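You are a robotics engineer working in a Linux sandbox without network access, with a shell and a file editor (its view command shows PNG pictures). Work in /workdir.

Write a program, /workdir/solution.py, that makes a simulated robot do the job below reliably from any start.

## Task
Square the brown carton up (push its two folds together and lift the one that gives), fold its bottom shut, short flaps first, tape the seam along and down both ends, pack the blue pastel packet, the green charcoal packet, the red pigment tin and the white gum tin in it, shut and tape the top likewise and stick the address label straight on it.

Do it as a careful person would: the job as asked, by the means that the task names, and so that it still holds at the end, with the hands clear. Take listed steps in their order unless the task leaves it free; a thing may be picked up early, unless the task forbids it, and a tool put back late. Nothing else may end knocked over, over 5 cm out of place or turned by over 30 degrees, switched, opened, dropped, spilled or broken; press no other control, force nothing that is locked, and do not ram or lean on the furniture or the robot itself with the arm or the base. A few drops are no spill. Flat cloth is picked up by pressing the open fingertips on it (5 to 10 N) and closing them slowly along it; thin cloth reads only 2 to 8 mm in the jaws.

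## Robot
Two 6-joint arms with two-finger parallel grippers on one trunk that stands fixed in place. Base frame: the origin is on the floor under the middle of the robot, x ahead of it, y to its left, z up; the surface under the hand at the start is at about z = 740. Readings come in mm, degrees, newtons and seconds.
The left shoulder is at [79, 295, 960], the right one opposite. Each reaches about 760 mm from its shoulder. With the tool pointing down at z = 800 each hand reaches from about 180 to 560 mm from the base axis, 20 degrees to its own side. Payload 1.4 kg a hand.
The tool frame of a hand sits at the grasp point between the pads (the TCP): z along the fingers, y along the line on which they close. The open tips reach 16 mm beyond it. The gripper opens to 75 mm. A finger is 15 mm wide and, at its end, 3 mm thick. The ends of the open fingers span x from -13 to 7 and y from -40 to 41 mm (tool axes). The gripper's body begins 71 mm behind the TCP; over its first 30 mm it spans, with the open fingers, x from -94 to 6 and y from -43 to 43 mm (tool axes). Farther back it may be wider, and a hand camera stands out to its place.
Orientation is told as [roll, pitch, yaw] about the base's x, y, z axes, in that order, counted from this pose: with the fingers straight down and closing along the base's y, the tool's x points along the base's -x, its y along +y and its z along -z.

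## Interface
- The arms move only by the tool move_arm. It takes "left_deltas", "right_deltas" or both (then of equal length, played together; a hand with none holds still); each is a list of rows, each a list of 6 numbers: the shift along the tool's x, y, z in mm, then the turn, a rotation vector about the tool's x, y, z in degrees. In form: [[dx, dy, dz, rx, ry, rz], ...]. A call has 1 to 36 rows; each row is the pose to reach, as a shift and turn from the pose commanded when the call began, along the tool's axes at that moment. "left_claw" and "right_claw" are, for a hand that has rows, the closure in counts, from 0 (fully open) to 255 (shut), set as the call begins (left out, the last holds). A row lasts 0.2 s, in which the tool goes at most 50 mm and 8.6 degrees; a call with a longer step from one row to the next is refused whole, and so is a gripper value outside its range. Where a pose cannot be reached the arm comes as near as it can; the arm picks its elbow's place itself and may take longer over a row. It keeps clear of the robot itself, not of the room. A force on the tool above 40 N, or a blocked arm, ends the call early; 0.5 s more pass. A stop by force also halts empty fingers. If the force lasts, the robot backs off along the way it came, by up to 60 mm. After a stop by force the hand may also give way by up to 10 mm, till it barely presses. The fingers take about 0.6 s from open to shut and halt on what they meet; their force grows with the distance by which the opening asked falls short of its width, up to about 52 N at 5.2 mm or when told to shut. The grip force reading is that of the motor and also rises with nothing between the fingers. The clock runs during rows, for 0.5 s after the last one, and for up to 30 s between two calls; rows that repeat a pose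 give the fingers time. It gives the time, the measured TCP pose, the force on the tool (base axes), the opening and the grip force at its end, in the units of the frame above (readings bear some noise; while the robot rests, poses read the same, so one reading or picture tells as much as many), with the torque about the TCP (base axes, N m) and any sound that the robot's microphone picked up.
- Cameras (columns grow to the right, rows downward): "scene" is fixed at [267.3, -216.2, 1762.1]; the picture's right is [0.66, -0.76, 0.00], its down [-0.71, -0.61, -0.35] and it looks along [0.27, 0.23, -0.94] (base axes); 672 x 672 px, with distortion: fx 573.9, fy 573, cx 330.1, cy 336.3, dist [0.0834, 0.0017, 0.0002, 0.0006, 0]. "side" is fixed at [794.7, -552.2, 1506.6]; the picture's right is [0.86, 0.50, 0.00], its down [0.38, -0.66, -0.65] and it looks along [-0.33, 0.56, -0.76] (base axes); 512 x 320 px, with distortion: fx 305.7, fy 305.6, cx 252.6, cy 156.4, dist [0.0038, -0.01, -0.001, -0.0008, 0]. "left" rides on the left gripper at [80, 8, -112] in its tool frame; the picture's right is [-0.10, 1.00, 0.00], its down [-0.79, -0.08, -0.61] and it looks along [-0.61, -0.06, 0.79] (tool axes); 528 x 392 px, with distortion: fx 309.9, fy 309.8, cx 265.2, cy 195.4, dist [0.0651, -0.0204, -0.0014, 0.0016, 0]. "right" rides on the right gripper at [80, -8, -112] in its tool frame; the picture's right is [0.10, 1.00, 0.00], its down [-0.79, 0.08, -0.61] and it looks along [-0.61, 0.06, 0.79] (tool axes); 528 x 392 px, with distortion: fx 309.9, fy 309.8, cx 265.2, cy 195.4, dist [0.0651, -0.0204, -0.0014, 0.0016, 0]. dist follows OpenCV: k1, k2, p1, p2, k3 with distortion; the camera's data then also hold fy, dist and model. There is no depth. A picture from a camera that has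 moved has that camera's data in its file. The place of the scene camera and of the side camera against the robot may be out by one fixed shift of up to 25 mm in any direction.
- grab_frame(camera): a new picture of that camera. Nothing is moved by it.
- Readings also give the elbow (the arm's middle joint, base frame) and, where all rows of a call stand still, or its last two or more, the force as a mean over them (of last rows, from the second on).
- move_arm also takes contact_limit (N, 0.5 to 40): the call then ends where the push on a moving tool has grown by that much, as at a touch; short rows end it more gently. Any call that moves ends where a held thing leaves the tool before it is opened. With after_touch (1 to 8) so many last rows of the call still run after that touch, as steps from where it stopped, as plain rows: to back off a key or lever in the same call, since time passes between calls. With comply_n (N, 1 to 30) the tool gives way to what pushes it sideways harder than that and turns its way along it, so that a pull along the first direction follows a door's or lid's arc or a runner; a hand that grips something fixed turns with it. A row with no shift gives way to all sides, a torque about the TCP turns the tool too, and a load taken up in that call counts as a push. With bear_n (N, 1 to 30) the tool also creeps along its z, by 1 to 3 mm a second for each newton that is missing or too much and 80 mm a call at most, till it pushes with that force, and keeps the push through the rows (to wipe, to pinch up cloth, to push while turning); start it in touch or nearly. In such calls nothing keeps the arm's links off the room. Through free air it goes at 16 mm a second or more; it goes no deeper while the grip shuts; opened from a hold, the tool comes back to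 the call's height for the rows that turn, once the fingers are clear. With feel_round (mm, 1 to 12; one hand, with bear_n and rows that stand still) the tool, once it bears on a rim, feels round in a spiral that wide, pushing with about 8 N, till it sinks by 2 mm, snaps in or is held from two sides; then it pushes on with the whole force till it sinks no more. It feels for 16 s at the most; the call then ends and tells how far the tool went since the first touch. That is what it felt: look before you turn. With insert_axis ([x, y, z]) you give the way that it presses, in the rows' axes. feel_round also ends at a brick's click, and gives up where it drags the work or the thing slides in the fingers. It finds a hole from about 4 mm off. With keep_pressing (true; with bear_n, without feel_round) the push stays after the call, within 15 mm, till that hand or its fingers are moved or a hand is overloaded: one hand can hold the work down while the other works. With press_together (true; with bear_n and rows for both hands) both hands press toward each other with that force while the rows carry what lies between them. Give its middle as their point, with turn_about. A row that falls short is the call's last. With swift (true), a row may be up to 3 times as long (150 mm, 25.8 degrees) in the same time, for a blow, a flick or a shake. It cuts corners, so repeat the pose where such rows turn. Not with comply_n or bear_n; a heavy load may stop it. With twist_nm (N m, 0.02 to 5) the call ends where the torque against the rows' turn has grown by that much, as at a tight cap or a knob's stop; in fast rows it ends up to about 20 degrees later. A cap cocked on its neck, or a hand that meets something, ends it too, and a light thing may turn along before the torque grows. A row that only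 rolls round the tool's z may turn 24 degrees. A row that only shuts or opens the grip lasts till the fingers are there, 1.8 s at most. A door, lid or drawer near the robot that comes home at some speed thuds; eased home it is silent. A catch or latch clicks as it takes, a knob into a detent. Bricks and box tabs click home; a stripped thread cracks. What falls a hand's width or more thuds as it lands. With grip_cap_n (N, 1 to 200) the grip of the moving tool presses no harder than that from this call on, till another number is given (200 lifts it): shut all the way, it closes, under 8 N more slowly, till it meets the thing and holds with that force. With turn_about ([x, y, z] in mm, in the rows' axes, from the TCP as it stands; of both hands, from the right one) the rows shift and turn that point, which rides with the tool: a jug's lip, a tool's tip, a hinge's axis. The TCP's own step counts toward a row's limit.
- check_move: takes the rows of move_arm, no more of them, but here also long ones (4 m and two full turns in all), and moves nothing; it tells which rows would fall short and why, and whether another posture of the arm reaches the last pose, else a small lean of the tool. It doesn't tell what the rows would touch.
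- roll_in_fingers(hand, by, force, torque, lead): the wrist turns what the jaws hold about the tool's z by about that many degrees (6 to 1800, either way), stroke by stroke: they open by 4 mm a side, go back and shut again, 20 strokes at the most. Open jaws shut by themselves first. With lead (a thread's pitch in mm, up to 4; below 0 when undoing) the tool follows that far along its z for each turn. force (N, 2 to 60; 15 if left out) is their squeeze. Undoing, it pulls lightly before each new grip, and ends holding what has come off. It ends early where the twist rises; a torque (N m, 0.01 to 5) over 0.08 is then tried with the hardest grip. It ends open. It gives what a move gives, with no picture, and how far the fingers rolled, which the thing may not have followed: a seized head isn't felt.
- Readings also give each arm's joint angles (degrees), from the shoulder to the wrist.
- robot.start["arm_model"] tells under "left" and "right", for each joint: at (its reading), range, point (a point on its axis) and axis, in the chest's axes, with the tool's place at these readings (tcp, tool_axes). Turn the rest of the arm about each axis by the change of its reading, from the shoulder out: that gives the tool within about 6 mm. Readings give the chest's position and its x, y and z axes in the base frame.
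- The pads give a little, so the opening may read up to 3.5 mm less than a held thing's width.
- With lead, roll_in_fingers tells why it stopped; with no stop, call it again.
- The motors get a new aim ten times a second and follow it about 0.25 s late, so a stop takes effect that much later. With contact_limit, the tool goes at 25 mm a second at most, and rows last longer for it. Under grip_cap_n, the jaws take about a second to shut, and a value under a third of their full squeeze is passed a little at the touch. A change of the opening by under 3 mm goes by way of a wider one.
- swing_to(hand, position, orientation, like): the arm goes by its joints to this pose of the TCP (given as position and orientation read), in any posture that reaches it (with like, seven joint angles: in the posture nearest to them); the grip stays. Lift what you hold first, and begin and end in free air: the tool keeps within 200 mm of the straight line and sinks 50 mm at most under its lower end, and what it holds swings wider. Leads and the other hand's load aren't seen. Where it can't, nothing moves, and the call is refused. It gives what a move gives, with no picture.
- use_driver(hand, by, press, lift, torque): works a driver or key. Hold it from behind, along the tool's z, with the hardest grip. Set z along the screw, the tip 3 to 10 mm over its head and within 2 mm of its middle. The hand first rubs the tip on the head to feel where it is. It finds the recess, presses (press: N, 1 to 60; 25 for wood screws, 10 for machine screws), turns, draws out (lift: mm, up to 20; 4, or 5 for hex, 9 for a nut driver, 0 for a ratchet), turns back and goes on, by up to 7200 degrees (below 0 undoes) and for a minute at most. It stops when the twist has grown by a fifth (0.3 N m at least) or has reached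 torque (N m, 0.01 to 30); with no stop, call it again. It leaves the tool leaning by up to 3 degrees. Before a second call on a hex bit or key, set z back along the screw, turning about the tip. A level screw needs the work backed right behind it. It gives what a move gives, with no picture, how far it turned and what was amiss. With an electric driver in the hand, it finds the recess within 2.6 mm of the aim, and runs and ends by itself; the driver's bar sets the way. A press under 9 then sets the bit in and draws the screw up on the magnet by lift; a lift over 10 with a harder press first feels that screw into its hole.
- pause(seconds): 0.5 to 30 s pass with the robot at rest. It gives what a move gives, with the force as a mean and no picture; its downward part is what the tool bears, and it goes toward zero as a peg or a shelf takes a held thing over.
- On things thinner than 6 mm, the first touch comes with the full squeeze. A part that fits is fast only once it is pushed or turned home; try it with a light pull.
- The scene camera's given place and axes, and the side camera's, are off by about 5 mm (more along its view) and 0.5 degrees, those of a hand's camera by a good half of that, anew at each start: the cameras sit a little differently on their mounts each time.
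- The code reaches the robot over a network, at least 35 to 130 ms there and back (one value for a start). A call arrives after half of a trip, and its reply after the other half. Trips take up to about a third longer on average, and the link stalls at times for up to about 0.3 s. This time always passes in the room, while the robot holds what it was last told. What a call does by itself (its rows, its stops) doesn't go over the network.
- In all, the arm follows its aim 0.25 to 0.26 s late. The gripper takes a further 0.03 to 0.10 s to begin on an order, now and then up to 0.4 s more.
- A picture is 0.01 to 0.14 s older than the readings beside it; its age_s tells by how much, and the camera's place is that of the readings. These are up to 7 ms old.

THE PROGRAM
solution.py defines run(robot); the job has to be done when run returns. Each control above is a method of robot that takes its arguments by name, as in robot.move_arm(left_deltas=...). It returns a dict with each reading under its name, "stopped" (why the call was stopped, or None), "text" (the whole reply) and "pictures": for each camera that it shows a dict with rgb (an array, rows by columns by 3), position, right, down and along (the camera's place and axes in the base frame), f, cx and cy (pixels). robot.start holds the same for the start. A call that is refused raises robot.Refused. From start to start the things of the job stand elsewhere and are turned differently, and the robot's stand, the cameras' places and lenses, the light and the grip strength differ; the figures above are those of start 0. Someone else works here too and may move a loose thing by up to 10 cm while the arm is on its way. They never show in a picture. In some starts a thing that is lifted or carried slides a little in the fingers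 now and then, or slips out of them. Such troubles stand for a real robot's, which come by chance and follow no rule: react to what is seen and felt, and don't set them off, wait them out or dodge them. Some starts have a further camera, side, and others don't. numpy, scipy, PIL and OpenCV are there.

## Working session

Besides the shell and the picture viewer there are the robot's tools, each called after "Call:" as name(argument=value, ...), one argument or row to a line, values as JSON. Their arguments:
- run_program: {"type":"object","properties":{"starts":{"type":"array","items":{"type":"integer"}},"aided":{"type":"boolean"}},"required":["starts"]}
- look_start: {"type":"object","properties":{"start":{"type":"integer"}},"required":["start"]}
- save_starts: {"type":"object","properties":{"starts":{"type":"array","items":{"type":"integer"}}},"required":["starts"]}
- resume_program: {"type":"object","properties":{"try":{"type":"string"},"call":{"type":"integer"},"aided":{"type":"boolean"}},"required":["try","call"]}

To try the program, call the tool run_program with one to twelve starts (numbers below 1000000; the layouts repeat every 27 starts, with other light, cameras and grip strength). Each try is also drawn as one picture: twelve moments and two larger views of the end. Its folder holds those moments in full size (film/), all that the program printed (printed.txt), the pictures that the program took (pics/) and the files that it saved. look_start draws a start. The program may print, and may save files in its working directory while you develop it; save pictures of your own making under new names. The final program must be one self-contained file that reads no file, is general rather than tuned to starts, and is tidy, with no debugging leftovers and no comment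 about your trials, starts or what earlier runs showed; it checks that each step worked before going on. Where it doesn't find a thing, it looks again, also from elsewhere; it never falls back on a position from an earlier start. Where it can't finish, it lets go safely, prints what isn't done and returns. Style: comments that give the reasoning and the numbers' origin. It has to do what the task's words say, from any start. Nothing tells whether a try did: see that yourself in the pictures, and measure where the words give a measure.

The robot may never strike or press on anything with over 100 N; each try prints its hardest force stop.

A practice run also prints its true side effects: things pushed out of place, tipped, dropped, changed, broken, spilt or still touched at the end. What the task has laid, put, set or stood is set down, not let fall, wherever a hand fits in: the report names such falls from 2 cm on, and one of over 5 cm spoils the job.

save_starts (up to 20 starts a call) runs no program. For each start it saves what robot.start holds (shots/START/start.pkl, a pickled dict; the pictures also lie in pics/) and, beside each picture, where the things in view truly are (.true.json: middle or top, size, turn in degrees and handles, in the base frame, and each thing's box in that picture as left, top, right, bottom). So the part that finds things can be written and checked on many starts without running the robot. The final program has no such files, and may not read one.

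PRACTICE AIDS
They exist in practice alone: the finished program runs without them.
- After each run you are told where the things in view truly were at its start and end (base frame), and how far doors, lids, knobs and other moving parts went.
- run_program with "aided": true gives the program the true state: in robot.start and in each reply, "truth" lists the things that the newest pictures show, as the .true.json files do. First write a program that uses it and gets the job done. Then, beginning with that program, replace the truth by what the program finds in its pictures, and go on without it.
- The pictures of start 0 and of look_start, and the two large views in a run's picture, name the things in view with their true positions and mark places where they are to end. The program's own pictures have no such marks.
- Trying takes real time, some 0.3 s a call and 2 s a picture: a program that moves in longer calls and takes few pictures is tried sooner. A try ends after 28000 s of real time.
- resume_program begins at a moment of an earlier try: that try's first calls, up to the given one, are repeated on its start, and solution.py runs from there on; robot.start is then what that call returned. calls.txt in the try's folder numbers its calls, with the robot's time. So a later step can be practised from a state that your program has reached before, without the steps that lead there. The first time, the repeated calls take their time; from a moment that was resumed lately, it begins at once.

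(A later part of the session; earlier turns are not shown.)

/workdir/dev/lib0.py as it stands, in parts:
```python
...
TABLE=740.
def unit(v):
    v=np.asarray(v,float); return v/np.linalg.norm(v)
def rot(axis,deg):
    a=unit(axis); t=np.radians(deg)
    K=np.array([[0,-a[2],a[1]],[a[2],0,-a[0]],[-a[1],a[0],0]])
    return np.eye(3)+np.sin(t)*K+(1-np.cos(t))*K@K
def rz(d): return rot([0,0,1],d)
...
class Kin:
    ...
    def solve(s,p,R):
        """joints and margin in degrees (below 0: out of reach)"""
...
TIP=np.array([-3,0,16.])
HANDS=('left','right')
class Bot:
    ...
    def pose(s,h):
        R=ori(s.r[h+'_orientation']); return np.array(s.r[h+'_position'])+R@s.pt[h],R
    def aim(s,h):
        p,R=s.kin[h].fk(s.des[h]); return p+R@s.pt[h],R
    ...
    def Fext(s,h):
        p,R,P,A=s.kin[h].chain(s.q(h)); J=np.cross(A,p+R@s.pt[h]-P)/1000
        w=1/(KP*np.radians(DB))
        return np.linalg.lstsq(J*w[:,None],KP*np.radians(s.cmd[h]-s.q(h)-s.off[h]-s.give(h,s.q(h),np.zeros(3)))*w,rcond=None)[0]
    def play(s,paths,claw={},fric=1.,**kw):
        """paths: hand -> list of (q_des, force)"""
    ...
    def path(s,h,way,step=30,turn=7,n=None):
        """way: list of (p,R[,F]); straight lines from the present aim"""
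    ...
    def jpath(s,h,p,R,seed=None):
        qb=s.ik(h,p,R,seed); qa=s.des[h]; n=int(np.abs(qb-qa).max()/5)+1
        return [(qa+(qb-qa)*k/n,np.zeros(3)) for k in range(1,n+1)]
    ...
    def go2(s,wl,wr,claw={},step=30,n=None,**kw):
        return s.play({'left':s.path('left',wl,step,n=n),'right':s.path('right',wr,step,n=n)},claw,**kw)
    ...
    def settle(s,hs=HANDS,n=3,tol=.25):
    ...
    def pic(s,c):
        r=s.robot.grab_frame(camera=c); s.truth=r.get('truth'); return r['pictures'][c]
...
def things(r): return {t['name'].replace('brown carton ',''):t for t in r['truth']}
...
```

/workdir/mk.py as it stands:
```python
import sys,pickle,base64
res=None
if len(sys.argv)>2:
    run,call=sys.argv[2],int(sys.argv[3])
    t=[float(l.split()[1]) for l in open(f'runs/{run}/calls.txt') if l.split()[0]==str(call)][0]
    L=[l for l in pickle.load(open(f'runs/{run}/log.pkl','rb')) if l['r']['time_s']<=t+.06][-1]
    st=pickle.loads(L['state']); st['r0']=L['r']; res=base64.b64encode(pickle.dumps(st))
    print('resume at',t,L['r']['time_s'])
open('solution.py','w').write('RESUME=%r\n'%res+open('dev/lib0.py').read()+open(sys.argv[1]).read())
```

View /workdir/v/a.png

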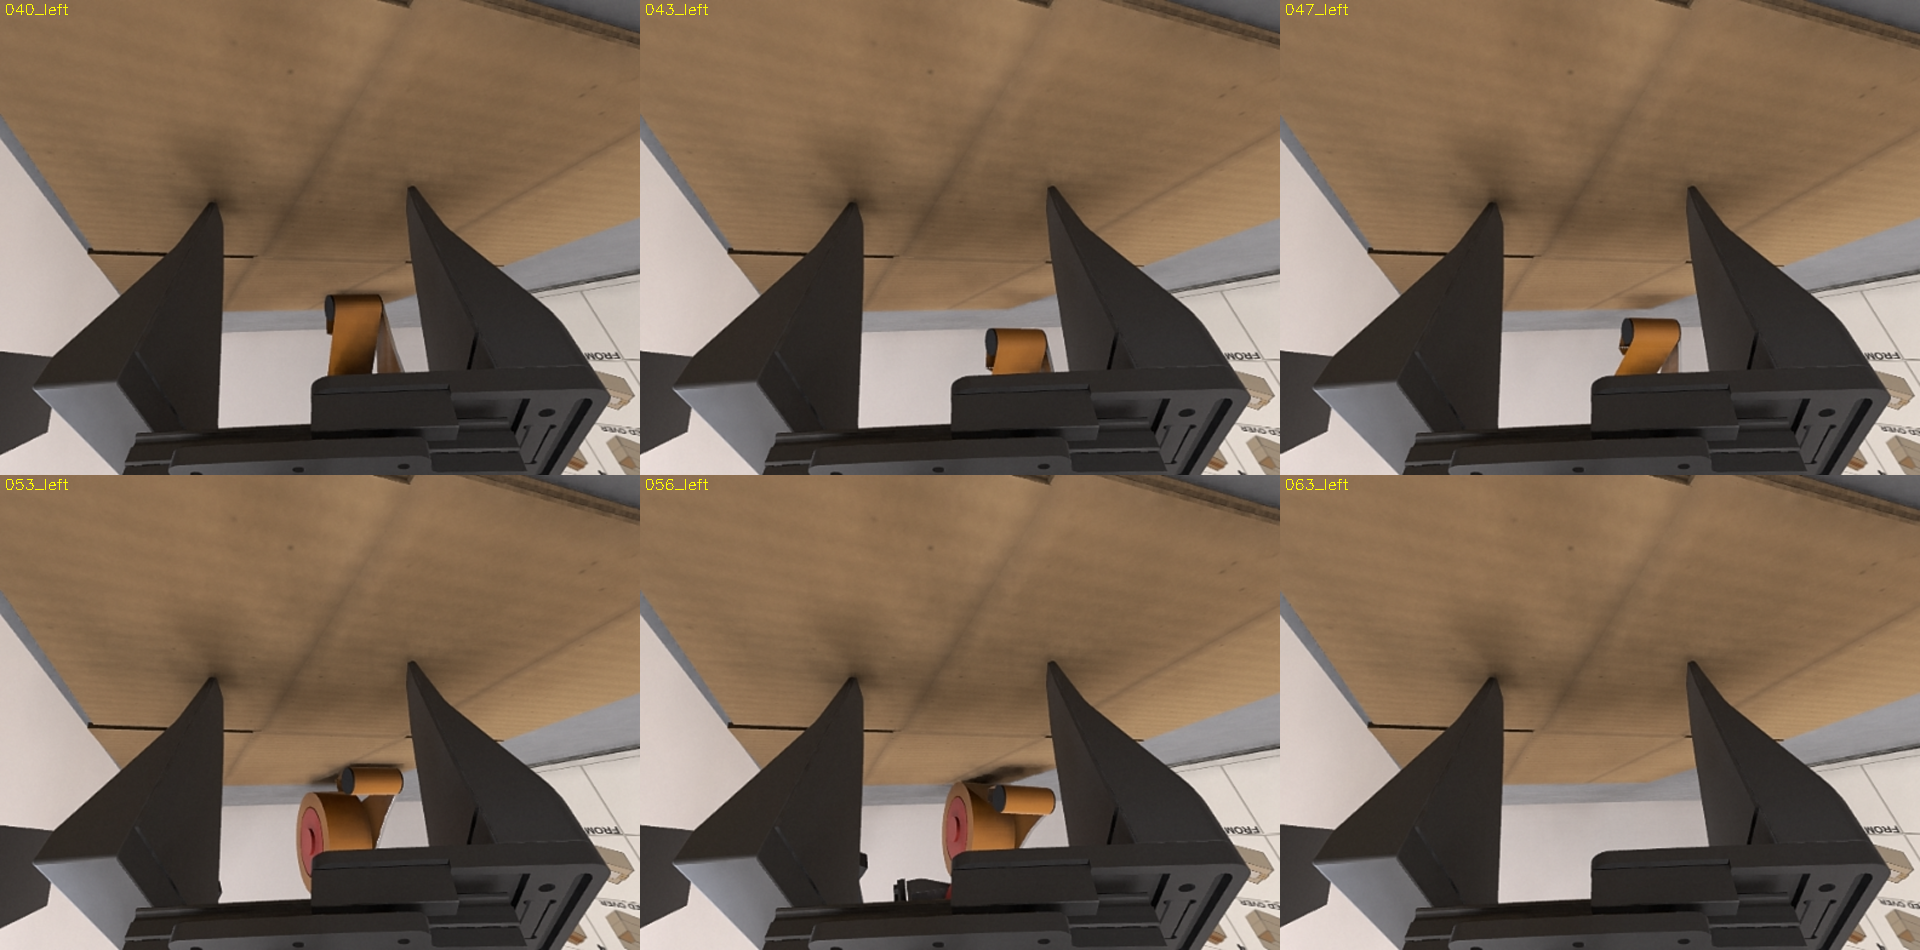

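```bash
cd /workdir
cat >> dev/lib0.py <<'E'
X=np.array([1.,0,0]); Y=np.array([0,1.,0])
def tool(z,x):
    z=unit(z); y=unit(np.cross(z,x)); return np.array([np.cross(y,z),y,z]).T
def cs(a): return np.cos(np.radians(a)),np.sin(np.radians(a))
def carton_truth(r):
    T=things(r); A=[];B=[];DA=[];DB_=[]
    for s_,(a,w,h,ax) in dict(front=(0,-86.75,50.5,[1,0,0]),back=(0,86.75,50.5,[-1,0,0]),left=(-121.75,0,47,[0,0,-1]),right=(121.75,0,47,[0,0,1])).items():
        for e,sg in(('bottom',-1),('top',1)):
            t=T.get('%s %s flap'%(s_,e))
            if t:
                A.append([a,sg*h,w]);B.append(t['pivot'])
                if w: DA.append(np.array(ax)*sg*100); DB_.append(np.array(t['axis'])*100)
    A=np.array(A,float);B=np.array(B,float)
    a=np.vstack([A-A.mean(0)]+DA); b_=np.vstack([B-B.mean(0)]+DB_)
    R=Rot.align_vectors(b_,a)[0].as_matrix()
    return B.mean(0)-R@A.mean(0),R
def cstate(r):
    T=things(r)
    try: c,R=carton_truth(r); s='c %s u %s v %s'%(c.round(),(100*R[:,0]).round(),(100*R[:,1]).round())
    except Exception as e: s='?'
    return s+''.join(' %s=%.0f'%(''.join(w[0] for w in k.split()),t['now']) for k,t in sorted(T.items()) if 'now' in t and k not in('back wall',) and (abs(t['now'])>1.5))
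def pr(b,tag,hs=HANDS):
    s='%s t%.0f'%(tag,b.r['time_s'])
    for h in hs:
        p,R=b.pose(h); s+=' %s%s e%s F%s'%(h[0],p.round(),(p-b.aim(h)[0]).round(),b.Fext(h).round())
    print(s.replace('. ',' ').replace('.]',']').replace('  ',' '),cstate(b.r).replace('. ',' ').replace('.]',']').replace('  ',' '))
E
cat > dev/steps.py <<'E'
def square(b,C,yaw,slide=110):
    u=rz(yaw)@X; v=np.cross(Z,u); R0=tool(-Z,-v)
    RL=rot(v,-35)@R0; RR=rot(v,-25)@R0
    pl=C-135*u-15*v; prr=C+305*u-15*v
    b.play({'left':b.jpath('left',pl+70*Z,RL),'right':b.jpath('right',prr+70*Z,RR)},{'left':255,'right':255})
    b.go2([(pl,RL,-3*Z)],[(prr,RR,-3*Z)],step=15); pr(b,'go')
    b.go2([(pl+12*u,RL,-3*Z+5*u),(pl+12*u,RL,-3*Z+25*u)],[(prr-15*u+1*Z,RR,-5*u),(prr-15*u+3*Z,RR,-25*u)],n=4); pr(b,'push')
    def at(a,f):
        c,s=cs(a); sh=slide*np.clip((a-30)/65,0,1)*u
        lean=np.interp(a,[20,90,110,135],[-25,0,-10,-25])
        r=(prr-20*u+sh+170*((c-1)*u+s*Z)-np.interp(a,[0,10,95,135],[0,10,12,22])*Z,rot(v,lean)@R0,-f*u+np.interp(a,[80,100],[1,-2])*Z)
        back=np.clip((a-100)/15,0,1)
        l=(pl+12*u+sh+back*(-110*u+100*Z)+np.clip((a-115)/20,0,1)*(-50*u+50*Z),rot(v,np.interp(a,[60,95],[-35,-45]))@R0,(np.interp(a,[20,35],[-3,0])*Z+f*u)*(1-back))
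        return [l],[r]
    for grp in (((10,22),(20,15),(30,8)),((45,4),(60,2),(75,1),(90,1),(100,1)),((108,1),(115,1),(125,1),(140,1))):
        W=[at(*x) for x in grp]
        b.go2(sum((w[0] for w in W),[]),sum((w[1] for w in W),[]),n=3); pr(b,'lift %d'%grp[-1][0])
    b.play({'right':b.path('right',[at(a,0)[1][0][:2] for a in (120,105,90,75)]+[(at(70,0)[1][0][0]+30*u+30*Z,R0)])}); pr(b,'back')
def turn(b,c,u,deg,c2,u2,spin0,lean=30,f=8):
    """squeeze the end walls at c and spin the hands; u points to the right"""
    def hands(c,u,a,gap,f):
        out=[]
        for sg in(-1,1):
            fw=np.cross(Z,u); n=-sg*u; cl,sl=cs(lean)
            z=cl*n+sl*unit(-Z+.35*fw)
            R=rot(z,-sg*(spin0+a))@tool(z,-Z)
            out.append((c+sg*(123.5+gap)*u,R,f*n+(.6*Z if f else 0)))
        return out
    l,r=hands(c,u,0,40,0)
    b.play({'left':b.jpath('left',l[0]+60*Z-30*u,l[1]),'right':b.jpath('right',r[0]+60*Z+30*u,r[1])},{'left':255,'right':255})
    b.go2([l],[r]); b.settle(n=1); pr(b,'beside')
    def go(ws,**k):
        W=[hands(*w) for w in ws]; b.go2([w[0] for w in W],[w[1] for w in W],**k)
    go([(c,u,0,0,0),(c,u,0,0,f)],n=4); pr(b,'squeezed')
    up=max(c[2],c2[2],TABLE+185)
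    top=np.r_[c[:2],up]; top2=np.r_[c2[:2],up]
    go([(top,u,0,0,f)],n=5); pr(b,'up')
    n=int(abs(deg)/30)
    for k in range(1,n+1):
        go([(top+(top2-top)*k/n,unit(u+(u2-u)*k/n),deg*k/n,0,f)],n=5); pr(b,'spin %d'%(deg*k/n))
    go([(c2,u2,deg,0,f)],n=6); pr(b,'down')
    go([(c2,u2,deg,0,0),(c2,u2,deg,45,0)],n=3); pr(b,'let go')
E
cat > dev/e6.py <<'E'
def main(b):
    c=things(b.r)['brown carton']; C=np.array(c['centre']); C[2]=TABLE
    square(b,C,c['yaw']); b.pic('side')
    c,R=carton_truth(b.r); u=R[:,0].copy(); u[2]=0
    turn(b,c,unit(u),-90,np.array([420,-200,TABLE+137]),rz(15)@-Y,45); b.pic('side')
E
sed -i "s#open('dev/lib0.py').read()+#open('dev/lib0.py').read()+open('dev/steps.py').read()+#" mk.py; python3 mk.py dev/e6.py; python3 - <<'E'
import sys; sys.path.insert(0,'dev')
from lib0 import *
# sign check: near end (-x) must go up => rotation about +y, i.e. about -u
u=-Y
for sg in(-1,1):
    n=-sg*u; z=.87*n+.5*unit(-Z+.35*X)
    for a in(0,-90):
        R=rot(z,-sg*(45+a))@tool(z,-Z); print(sg,a,R[:,0]*100,Kin(HANDS[sg>0]).solve(np.array([420,-200,900])+sg*123*u-R@TIP,R))
E
```

```text
-1 0 [ 63.3  45.9 -62.4] (array([ 38. ,  22.8, 117.3, -14.7,  54.4, -67.4]), np.float64(50.602502478162464))
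-1 -90 [-75.7  19.5 -62.4] (array([ 32.2,  30.2, 104.9,  -7.1,  49.7,  18.2]), np.float64(47.72636541831466))
1 0 [ 63.3 -45.9 -62.4] (array([ -28.1,   30.6,   99.3,   79.3,   32.6, -168.6]), np.float64(-50.57303064958006))
1 -90 [-75.7 -19.5 -62.4] (array([-25.6,  41.1,  81.4,  83.2,  31.5, -74.4]), np.float64(4.775026201098541))
```

```bash
cd /workdir && cat mk.py && cat dev/lib0.py
```

```text
import sys,pickle,base64
res=None
if len(sys.argv)>2:
    run,call=sys.argv[2],int(sys.argv[3])
    t=[float(l.split()[1]) for l in open(f'runs/{run}/calls.txt') if l.split()[0]==str(call)][0]
    L=[l for l in pickle.load(open(f'runs/{run}/log.pkl','rb')) if l['r']['time_s']<=t+.06][-1]
    st=pickle.loads(L['state']); st['r0']=L['r']; res=base64.b64encode(pickle.dumps(st))
    print('resume at',t,L['r']['time_s'])
open('solution.py','w').write('RESUME=%r\n'%res+open('dev/lib0.py').read()+open('dev/steps.py').read()+open(sys.argv[1]).read())
import numpy as np, cv2, pickle
from scipy.spatial.transform import Rotation as Rot
np.set_printoptions(precision=1, suppress=True, linewidth=160)
R_DOWN=np.diag([-1.,1,-1])
TABLE=740.
def unit(v):
    v=np.asarray(v,float); return v/np.linalg.norm(v)
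def rot(axis,deg):
    a=unit(axis); t=np.radians(deg)
    K=np.array([[0,-a[2],a[1]],[a[2],0,-a[0]],[-a[1],a[0],0]])
    return np.eye(3)+np.sin(t)*K+(1-np.cos(t))*K@K
def rz(d): return rot([0,0,1],d)
def ry(d): return rot([0,1,0],d)
def rx(d): return rot([1,0,0],d)
def ori(o): return Rot.from_euler('xyz',o,degrees=True).as_matrix()@R_DOWN
def rpy(R): return Rot.from_matrix(R@R_DOWN).as_euler('xyz',degrees=True)
def rvec(R): return Rot.from_matrix(R).as_rotvec(degrees=True)
def rmat(v): return Rot.from_rotvec(v,degrees=True).as_matrix()
J6=[0,1,3,4,5,6]
LIM=np.array([[-148,173],[-88,118],[2,175],[-88,88],[2,178],[-118,118.]])
def _rx(t): c,s=np.cos(t),np.sin(t); return np.array([[1,0,0],[0,c,-s],[0,s,c]])
def _ry(t): c,s=np.cos(t),np.sin(t); return np.array([[c,0,s],[0,1,0],[-s,0,c]])
def _rz(t): c,s=np.cos(t),np.sin(t); return np.array([[c,-s,0],[s,c,0],[0,0,1]])
class Kin:
    lim=LIM
    def __init__(s,h,*a):
        s.s=1 if h=='right' else -1; s.base=np.array([60,-300.*s.s,960])
    def chain(s,q):
        a=np.radians(q); R1=_rz(s.s*a[0]); er=R1[:,0]; et=R1[:,1]; ez=R1[:,2]
        d=lambda t: np.sin(t)*er+np.cos(t)*ez
        sh=s.base+20*er; el=sh+264*d(a[1]); w4=el+252.25*d(a[1]+a[2]-np.radians(13.76))
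        be=a[1]+a[2]+a[3]; w5=w4+74*d(be); R4=R1@_ry(be); R=R4@_rx(s.s*(a[4]-np.pi/2))@_rz(s.s*a[5])
        return w5+R@[44,0,166.3],R,np.array([s.base,sh,el,w4,w5,w5]),np.array([s.s*ez,et,et,et,s.s*R4[:,0],s.s*R[:,2]])
    def fk(s,q): return s.chain(q)[:2]
    def jac(s,q):
        p,R,P,A=s.chain(q)
        return np.vstack([np.cross(A,p-P).T,A.T])
    def solve(s,p,R):
        """joints and margin in degrees (below 0: out of reach)"""
        w=p-R@[44,0,166.3]-s.base; psi=np.arctan2(w[1],w[0]); Q=_rz(-psi)@R
        a=np.arcsin(np.clip(-Q[1,2],-1,1)); be=np.arctan2(Q[0,2],Q[2,2])
        if be<-np.pi/3: be+=2*np.pi
        c=np.arctan2(Q[1,0],Q[1,1])
        r=np.hypot(w[0],w[1])-20-74*np.sin(be); z=w[2]-74*np.cos(be); D=np.hypot(r,z)
        ce=(D*D-264**2-252.25**2)/(2*264*252.25); e=np.arccos(np.clip(ce,-1,1))
        j2=np.arctan2(r,z)-np.arctan2(252.25*np.sin(e),264+252.25*np.cos(e))
        q=np.degrees([s.s*psi,j2,e,0,s.s*a,s.s*c]); q[2]+=13.76; q[4]+=90; q[3]=np.degrees(be)-q[1]-q[2]
        return q,min((q-LIM[:,0]).min(),(LIM[:,1]-q).min(),(512-D)/2)
    def ik(s,p,R,q=None):
        q,m=s.solve(p,R); return np.clip(q,LIM[:,0],LIM[:,1]),max(0,-m)*10
KP=np.array([80,80,80,10,10,10.])
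DB=np.array([.3,1.2,.7,.9,.85,.85])
TIP=np.array([-3,0,16.])
HANDS=('left','right')
class Bot:
    def __init__(s,robot):
        s.robot=robot; s.r=robot.start; st=robot.start
        if RESUME:
            import base64
            s.__dict__.update(pickle.loads(base64.b64decode(RESUME))); s.r={**s.r0,**st}; s.log=[]
            s.kin={h:Kin(h) for h in HANDS}; s.rec(); return
        s.model=st['arm_model']; s.chest=np.array(st['chest position']); s.mem={}
        s.kin={h:Kin(h) for h in HANDS}
        s.cmd={h:s.q(h) for h in HANDS}; s.des=dict(s.cmd)
        s.W={h:np.zeros(3) for h in HANDS}; s.dir={h:np.zeros(6) for h in HANDS}
        s.off={h:np.zeros(6) for h in HANDS}; s.pt={h:TIP.copy() for h in HANDS}
        s.log=[]
    def q(s,h): return np.array(s.r[h+'_joint angles'])[J6]
    def pose(s,h):
        R=ori(s.r[h+'_orientation']); return np.array(s.r[h+'_position'])+R@s.pt[h],R
    def aim(s,h):
        p,R=s.kin[h].fk(s.des[h]); return p+R@s.pt[h],R
    def F(s,h): return np.array(s.r[h+'_ft_force'])
    def rec(s,tag=''):
        s.log.append(dict(tag=tag,r={k:v for k,v in s.r.items() if k not in('pictures','text')},state=pickle.dumps({k:getattr(s,k) for k in('model','chest','mem','cmd','des','W','dir','off','pt')})))
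    def ik(s,h,p,R,q=None):
        q,e=s.kin[h].ik(np.array(p,float)-R@s.pt[h],R,s.des[h] if q is None else q)
        if e>2: print('UNREACHABLE',h,np.array(p),rpy(R),q,round(e))
        return q
    def give(s,h,q,F):
        p,R,P,A=s.kin[h].chain(q)
        w,c=s.mem.get('load'+h,(0,np.zeros(3)))
        return np.degrees((np.cross(A,p+R@s.pt[h]-P)@F+w*np.cross(A,p+R@c-P)[:,2])/1000/KP)
    def Fext(s,h):
        p,R,P,A=s.kin[h].chain(s.q(h)); J=np.cross(A,p+R@s.pt[h]-P)/1000
        w=1/(KP*np.radians(DB))
        return np.linalg.lstsq(J*w[:,None],KP*np.radians(s.cmd[h]-s.q(h)-s.off[h]-s.give(h,s.q(h),np.zeros(3)))*w,rcond=None)[0]
    def play(s,paths,claw={},fric=1.,**kw):
        """paths: hand -> list of (q_des, force)"""
        n=max(len(v) for v in paths.values()); C={}
        for h,v in paths.items():
            v=list(v)+[v[-1]]*(n-len(v)); out=[s.cmd[h]]; prev=s.des[h]; d=s.dir[h].copy()
            for q,F in v:
                dq=q-prev; d=np.where(np.abs(dq)>0.01,np.sign(dq),d); prev=q
                out.append(np.clip(q+s.off[h]+fric*d*DB+s.give(h,q,F),s.kin[h].lim[:,0]+.3,s.kin[h].lim[:,1]-.3))
            C[h]=out; s.des[h]=prev; s.W[h]=v[-1][1]; s.dir[h]=d
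        return s.send(C,claw,**kw)
    def send(s,C,claw={},**kw):
        rows={h:[] for h in C}; n=len(next(iter(C.values())))
        for i in range(1,n):
            m=1
            for h,v in C.items():
                a,b=s.kin[h].fk(v[i-1]),s.kin[h].fk(v[i])
                m=max(m,int(np.ceil(np.linalg.norm(a[0]-b[0])/46)),int(np.ceil(np.linalg.norm(rvec(a[1].T@b[1]))/8.1)))
            for h,v in C.items(): rows[h]+=[v[i-1]+(v[i]-v[i-1])*k/m for k in range(1,m+1)]
        n=len(next(iter(rows.values())))
        for k in range(0,n,36):
            a=dict(kw)
            for h,v in rows.items():
                p0,R0=s.kin[h].fk(s.cmd[h])
                a[h+'_deltas']=[[float(x) for x in np.r_[R0.T@(p-p0),rvec(R0.T@R)]] for p,R in map(s.kin[h].fk,v[k:k+36])]
                if h in claw: a[h+'_claw']=int(claw[h])
                s.cmd[h]=v[k:k+36][-1]
            s.r=s.robot.move_arm(**a); s.rec('rows')
            if s.r['stopped']:
                print('STOPPED',s.r['stopped'])
                for h in rows: s.cmd[h]=s.q(h); s.des[h]=s.q(h); s.W[h]=np.zeros(3)
                break
        return s.r
    def path(s,h,way,step=30,turn=7,n=None):
        """way: list of (p,R[,F]); straight lines from the present aim"""
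        a=s.aim(h)+(s.W[h],); q=s.des[h]; out=[]
        for w in way:
            b=(np.array(w[0],float) if w[0] is not None else a[0],w[1] if len(w)>1 and w[1] is not None else a[1],np.array(w[2],float) if len(w)>2 else np.zeros(3))
            v=rvec(a[1].T@b[1]); m=n or int(max(1,np.ceil(np.linalg.norm(b[0]-a[0])/step),np.ceil(np.linalg.norm(v)/turn),np.ceil(np.linalg.norm(b[2]-a[2])/5)))
            for k in range(1,m+1):
                q=s.ik(h,a[0]+(b[0]-a[0])*k/m,a[1]@rmat(v*k/m),q); out.append((q,a[2]+(b[2]-a[2])*k/m))
            a=b
        return out
    def jpath(s,h,p,R,seed=None):
        qb=s.ik(h,p,R,seed); qa=s.des[h]; n=int(np.abs(qb-qa).max()/5)+1
        return [(qa+(qb-qa)*k/n,np.zeros(3)) for k in range(1,n+1)]
    def go(s,h,p,R=None,F=(0,0,0),claw=None,step=30,hold=0,**kw):
        L=s.path(h,[(p,R,F)],step)
        return s.play({h:L+[L[-1]]*hold},{} if claw is None else {h:claw},**kw)
    def go2(s,wl,wr,claw={},step=30,n=None,**kw):
        return s.play({'left':s.path('left',wl,step,n=n),'right':s.path('right',wr,step,n=n)},claw,**kw)
    def goj(s,h,p,R,claw=None,seed=None): return s.play({h:s.jpath(h,p,R,seed)},{} if claw is None else {h:claw})
    def settle(s,hs=HANDS,n=3,tol=.25):
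        hs=[hs] if isinstance(hs,str) else hs
        for _ in range(n):
            C={}
            for h in hs:
                e=s.des[h]-s.q(h); big=np.abs(e)>tol*np.array([1,1,1,1.5,1.5,2])
                if not big.any(): continue
                d=np.where(big,np.sign(e),s.dir[h])
                s.off[h]=s.off[h]+np.where(big&(d==s.dir[h]),e,0)+np.where(big&(d!=s.dir[h]),.5*e,0); s.dir[h]=d
                c=s.des[h]+s.off[h]+d*DB+s.give(h,s.des[h],s.W[h]); C[h]=[s.cmd[h],c,c]
            if not C: break
            s.send(C)
    def grip(s,h,claw,n=3,**kw): return s.send({h:[s.cmd[h]]*(n+1)},{h:claw},**kw)
    def show(s,h,tag=''):
        p,R=s.pose(h)
        print(tag,h,'t',s.r['time_s'],'p',p,'rpy',rpy(R),'aim-p',s.aim(h)[0]-p,'F',s.F(h),'op',s.r[h+'_opening'],'q',s.q(h))
    def pic(s,c):
        r=s.robot.grab_frame(camera=c); s.truth=r.get('truth'); return r['pictures'][c]
    def save(s): pickle.dump(s.log,open('log.pkl','wb'))
def things(r): return {t['name'].replace('brown carton ',''):t for t in r['truth']}
def state(r):
    T=things(r); s=''
    for k,t in T.items():
        if 'now' in t: s+=' %s=%g'%(''.join(w[0] for w in k.split()),t['now'])
    for k in('brown carton','red tape gun'):
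        if k in T: s+=' | %s %s yaw %s tilt %s'%(k,T[k]['centre'],T[k]['yaw'],T[k]['tilt'])
    return s
Z=np.array([0,0,1.])

def run(robot):
    b=Bot(robot)
    try: main(b)
    finally: b.save()
X=np.array([1.,0,0]); Y=np.array([0,1.,0])
def tool(z,x):
    z=unit(z); y=unit(np.cross(z,x)); return np.array([np.cross(y,z),y,z]).T
def cs(a): return np.cos(np.radians(a)),np.sin(np.radians(a))
def carton_truth(r):
    T=things(r); A=[];B=[];DA=[];DB_=[]
    for s_,(a,w,h,ax) in dict(front=(0,-86.75,50.5,[1,0,0]),back=(0,86.75,50.5,[-1,0,0]),left=(-121.75,0,47,[0,0,-1]),right=(121.75,0,47,[0,0,1])).items():
        for e,sg in(('bottom',-1),('top',1)):
            t=T.get('%s %s flap'%(s_,e))
            if t:
                A.append([a,sg*h,w]);B.append(t['pivot'])
                if w: DA.append(np.array(ax)*sg*100); DB_.append(np.array(t['axis'])*100)
    A=np.array(A,float);B=np.array(B,float)
    a=np.vstack([A-A.mean(0)]+DA); b_=np.vstack([B-B.mean(0)]+DB_)
    R=Rot.align_vectors(b_,a)[0].as_matrix()
    return B.mean(0)-R@A.mean(0),R
def cstate(r):
    T=things(r)
    try: c,R=carton_truth(r); s='c %s u %s v %s'%(c.round(),(100*R[:,0]).round(),(100*R[:,1]).round())
    except Exception as e: s='?'
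    return s+''.join(' %s=%.0f'%(''.join(w[0] for w in k.split()),t['now']) for k,t in sorted(T.items()) if 'now' in t and k not in('back wall',) and (abs(t['now'])>1.5))
def pr(b,tag,hs=HANDS):
    s='%s t%.0f'%(tag,b.r['time_s'])
    for h in hs:
        p,R=b.pose(h); s+=' %s%s e%s F%s'%(h[0],p.round(),(p-b.aim(h)[0]).round(),b.Fext(h).round())
    print(s.replace('. ',' ').replace('.]',']').replace('  ',' '),cstate(b.r).replace('. ',' ').replace('.]',']').replace('  ',' '))
```

```bash
cd /workdir && cat dev/steps.py && cat dev/e6.py && ls dev runs && cat mont.py && cat dev/camlib.py
```

```text
def square(b,C,yaw,slide=110):
    u=rz(yaw)@X; v=np.cross(Z,u); R0=tool(-Z,-v)
    RL=rot(v,-35)@R0; RR=rot(v,-25)@R0
    pl=C-135*u-15*v; prr=C+305*u-15*v
    b.play({'left':b.jpath('left',pl+70*Z,RL),'right':b.jpath('right',prr+70*Z,RR)},{'left':255,'right':255})
    b.go2([(pl,RL,-3*Z)],[(prr,RR,-3*Z)],step=15); pr(b,'go')
    b.go2([(pl+12*u,RL,-3*Z+5*u),(pl+12*u,RL,-3*Z+25*u)],[(prr-15*u+1*Z,RR,-5*u),(prr-15*u+3*Z,RR,-25*u)],n=4); pr(b,'push')
    def at(a,f):
        c,s=cs(a); sh=slide*np.clip((a-30)/65,0,1)*u
        lean=np.interp(a,[20,90,110,135],[-25,0,-10,-25])
        r=(prr-20*u+sh+170*((c-1)*u+s*Z)-np.interp(a,[0,10,95,135],[0,10,12,22])*Z,rot(v,lean)@R0,-f*u+np.interp(a,[80,100],[1,-2])*Z)
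        back=np.clip((a-100)/15,0,1)
        l=(pl+12*u+sh+back*(-110*u+100*Z)+np.clip((a-115)/20,0,1)*(-50*u+50*Z),rot(v,np.interp(a,[60,95],[-35,-45]))@R0,(np.interp(a,[20,35],[-3,0])*Z+f*u)*(1-back))
        return [l],[r]
    for grp in (((10,22),(20,15),(30,8)),((45,4),(60,2),(75,1),(90,1),(100,1)),((108,1),(115,1),(125,1),(140,1))):
        W=[at(*x) for x in grp]
        b.go2(sum((w[0] for w in W),[]),sum((w[1] for w in W),[]),n=3); pr(b,'lift %d'%grp[-1][0])
    b.play({'right':b.path('right',[at(a,0)[1][0][:2] for a in (120,105,90,75)]+[(at(70,0)[1][0][0]+30*u+30*Z,R0)])}); pr(b,'back')
def turn(b,c,u,deg,c2,u2,spin0,lean=30,f=8):
    """squeeze the end walls at c and spin the hands; u points to the right"""
    def hands(c,u,a,gap,f):
        out=[]
        for sg in(-1,1):
            fw=np.cross(Z,u); n=-sg*u; cl,sl=cs(lean)
            z=cl*n+sl*unit(-Z+.35*fw)
            R=rot(z,-sg*(spin0+a))@tool(z,-Z)
            out.append((c+sg*(123.5+gap)*u,R,f*n+(.6*Z if f else 0)))
        return out
    l,r=hands(c,u,0,40,0)
    b.play({'left':b.jpath('left',l[0]+60*Z-30*u,l[1]),'right':b.jpath('right',r[0]+60*Z+30*u,r[1])},{'left':255,'right':255})
    b.go2([l],[r]); b.settle(n=1); pr(b,'beside')
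    def go(ws,**k):
        W=[hands(*w) for w in ws]; b.go2([w[0] for w in W],[w[1] for w in W],**k)
    go([(c,u,0,0,0),(c,u,0,0,f)],n=4); pr(b,'squeezed')
    up=max(c[2],c2[2],TABLE+185)
    top=np.r_[c[:2],up]; top2=np.r_[c2[:2],up]
    go([(top,u,0,0,f)],n=5); pr(b,'up')
    n=int(abs(deg)/30)
    for k in range(1,n+1):
        go([(top+(top2-top)*k/n,unit(u+(u2-u)*k/n),deg*k/n,0,f)],n=5); pr(b,'spin %d'%(deg*k/n))
    go([(c2,u2,deg,0,f)],n=6); pr(b,'down')
    go([(c2,u2,deg,0,0),(c2,u2,deg,45,0)],n=3); pr(b,'let go')
def main(b):
    c=things(b.r)['brown carton']; C=np.array(c['centre']); C[2]=TABLE
    square(b,C,c['yaw']); b.pic('side')
    c,R=carton_truth(b.r); u=R[:,0].copy(); u[2]=0
    turn(b,c,unit(u),-90,np.array([420,-200,TABLE+137]),rz(15)@-Y,45); b.pic('side')
dev:
camlib.py
e1.py
e2.py
e3.py
e4.py
e5.py
e6.py
fit1.py
lib0.py
s1.py
steps.py

runs:
003_start0
004_start0
005_start0
006_start0
007_start0
008_start0
009_start4
010_start4
import sys,cv2,numpy as np,os
def mont(fs,out,cols=3,W=None):
    ims=[cv2.imread(f) for f in fs]
    W=W or ims[0].shape[1]
    H=max(int(i.shape[0]*W/i.shape[1]) for i in ims)
    o=[]
    for f,i in zip(fs,ims):
        c=np.zeros((H,W,3),np.uint8); h=int(i.shape[0]*W/i.shape[1])
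        c[:h]=cv2.resize(i,(W,h),interpolation=cv2.INTER_CUBIC if W>i.shape[1] else cv2.INTER_AREA)
        cv2.putText(c,os.path.basename(f)[:-4],(4,14),0,0.5,(0,255,255),1); o.append(c)
    while len(o)%cols: o.append(np.zeros_like(o[0]))
    cv2.imwrite(out,np.vstack([np.hstack(o[k:k+cols]) for k in range(0,len(o),cols)]))
if __name__=='__main__':
    mont(sys.argv[3:],'v/a.png',int(sys.argv[1]),int(sys.argv[2]))
import json,cv2,numpy as np
def load(f):
    c=json.load(open(f[:-4]+'.json')); c['rgb']=cv2.imread(f)[:,:,::-1].copy(); return c
def proj(c,P):
    P=np.asarray(P,float); d=P-np.array(c['position'])
    z=d@np.array(c['along']); x=d@np.array(c['right'])/z; y=d@np.array(c['down'])/z
    k1,k2,p1,p2,k3=c['dist']; r=x*x+y*y; g=1+k1*r+k2*r*r+k3*r**3
    return np.stack([c['cx']+c['f']*(x*g+2*p1*x*y+p2*(r+2*x*x)),c['cy']+c['fy']*(y*g+p1*(r+2*y*y)+2*p2*x*y)],-1)
def rect(c,x0,x1,y0,y1,z,s):
    X,Y=np.meshgrid(np.arange(x0,x1,1/s),np.arange(y1,y0,-1/s))
    uv=proj(c,np.stack([X,Y,0*X+z],-1)).astype(np.float32)
    return cv2.remap(c['rgb'][:,:,::-1].copy(),uv[...,0],uv[...,1],cv2.INTER_CUBIC)
def grid(im,x0,x1,y0,y1,s,d=20):
    for x in range(int(np.ceil(x0/d))*d,int(x1),d):
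        u=int((x-x0)*s); cv2.line(im,(u,0),(u,8),(0,255,255)); cv2.putText(im,str(x),(u-10,20),0,.35,(0,255,255))
        for y in range(int(np.ceil(y0/d))*d,int(y1),d): cv2.circle(im,(u,int((y1-y)*s)),1,(0,255,255),-1)
    for y in range(int(np.ceil(y0/d))*d,int(y1),d): cv2.putText(im,str(y),(2,int((y1-y)*s)+4),0,.35,(0,255,255))
    return im
```

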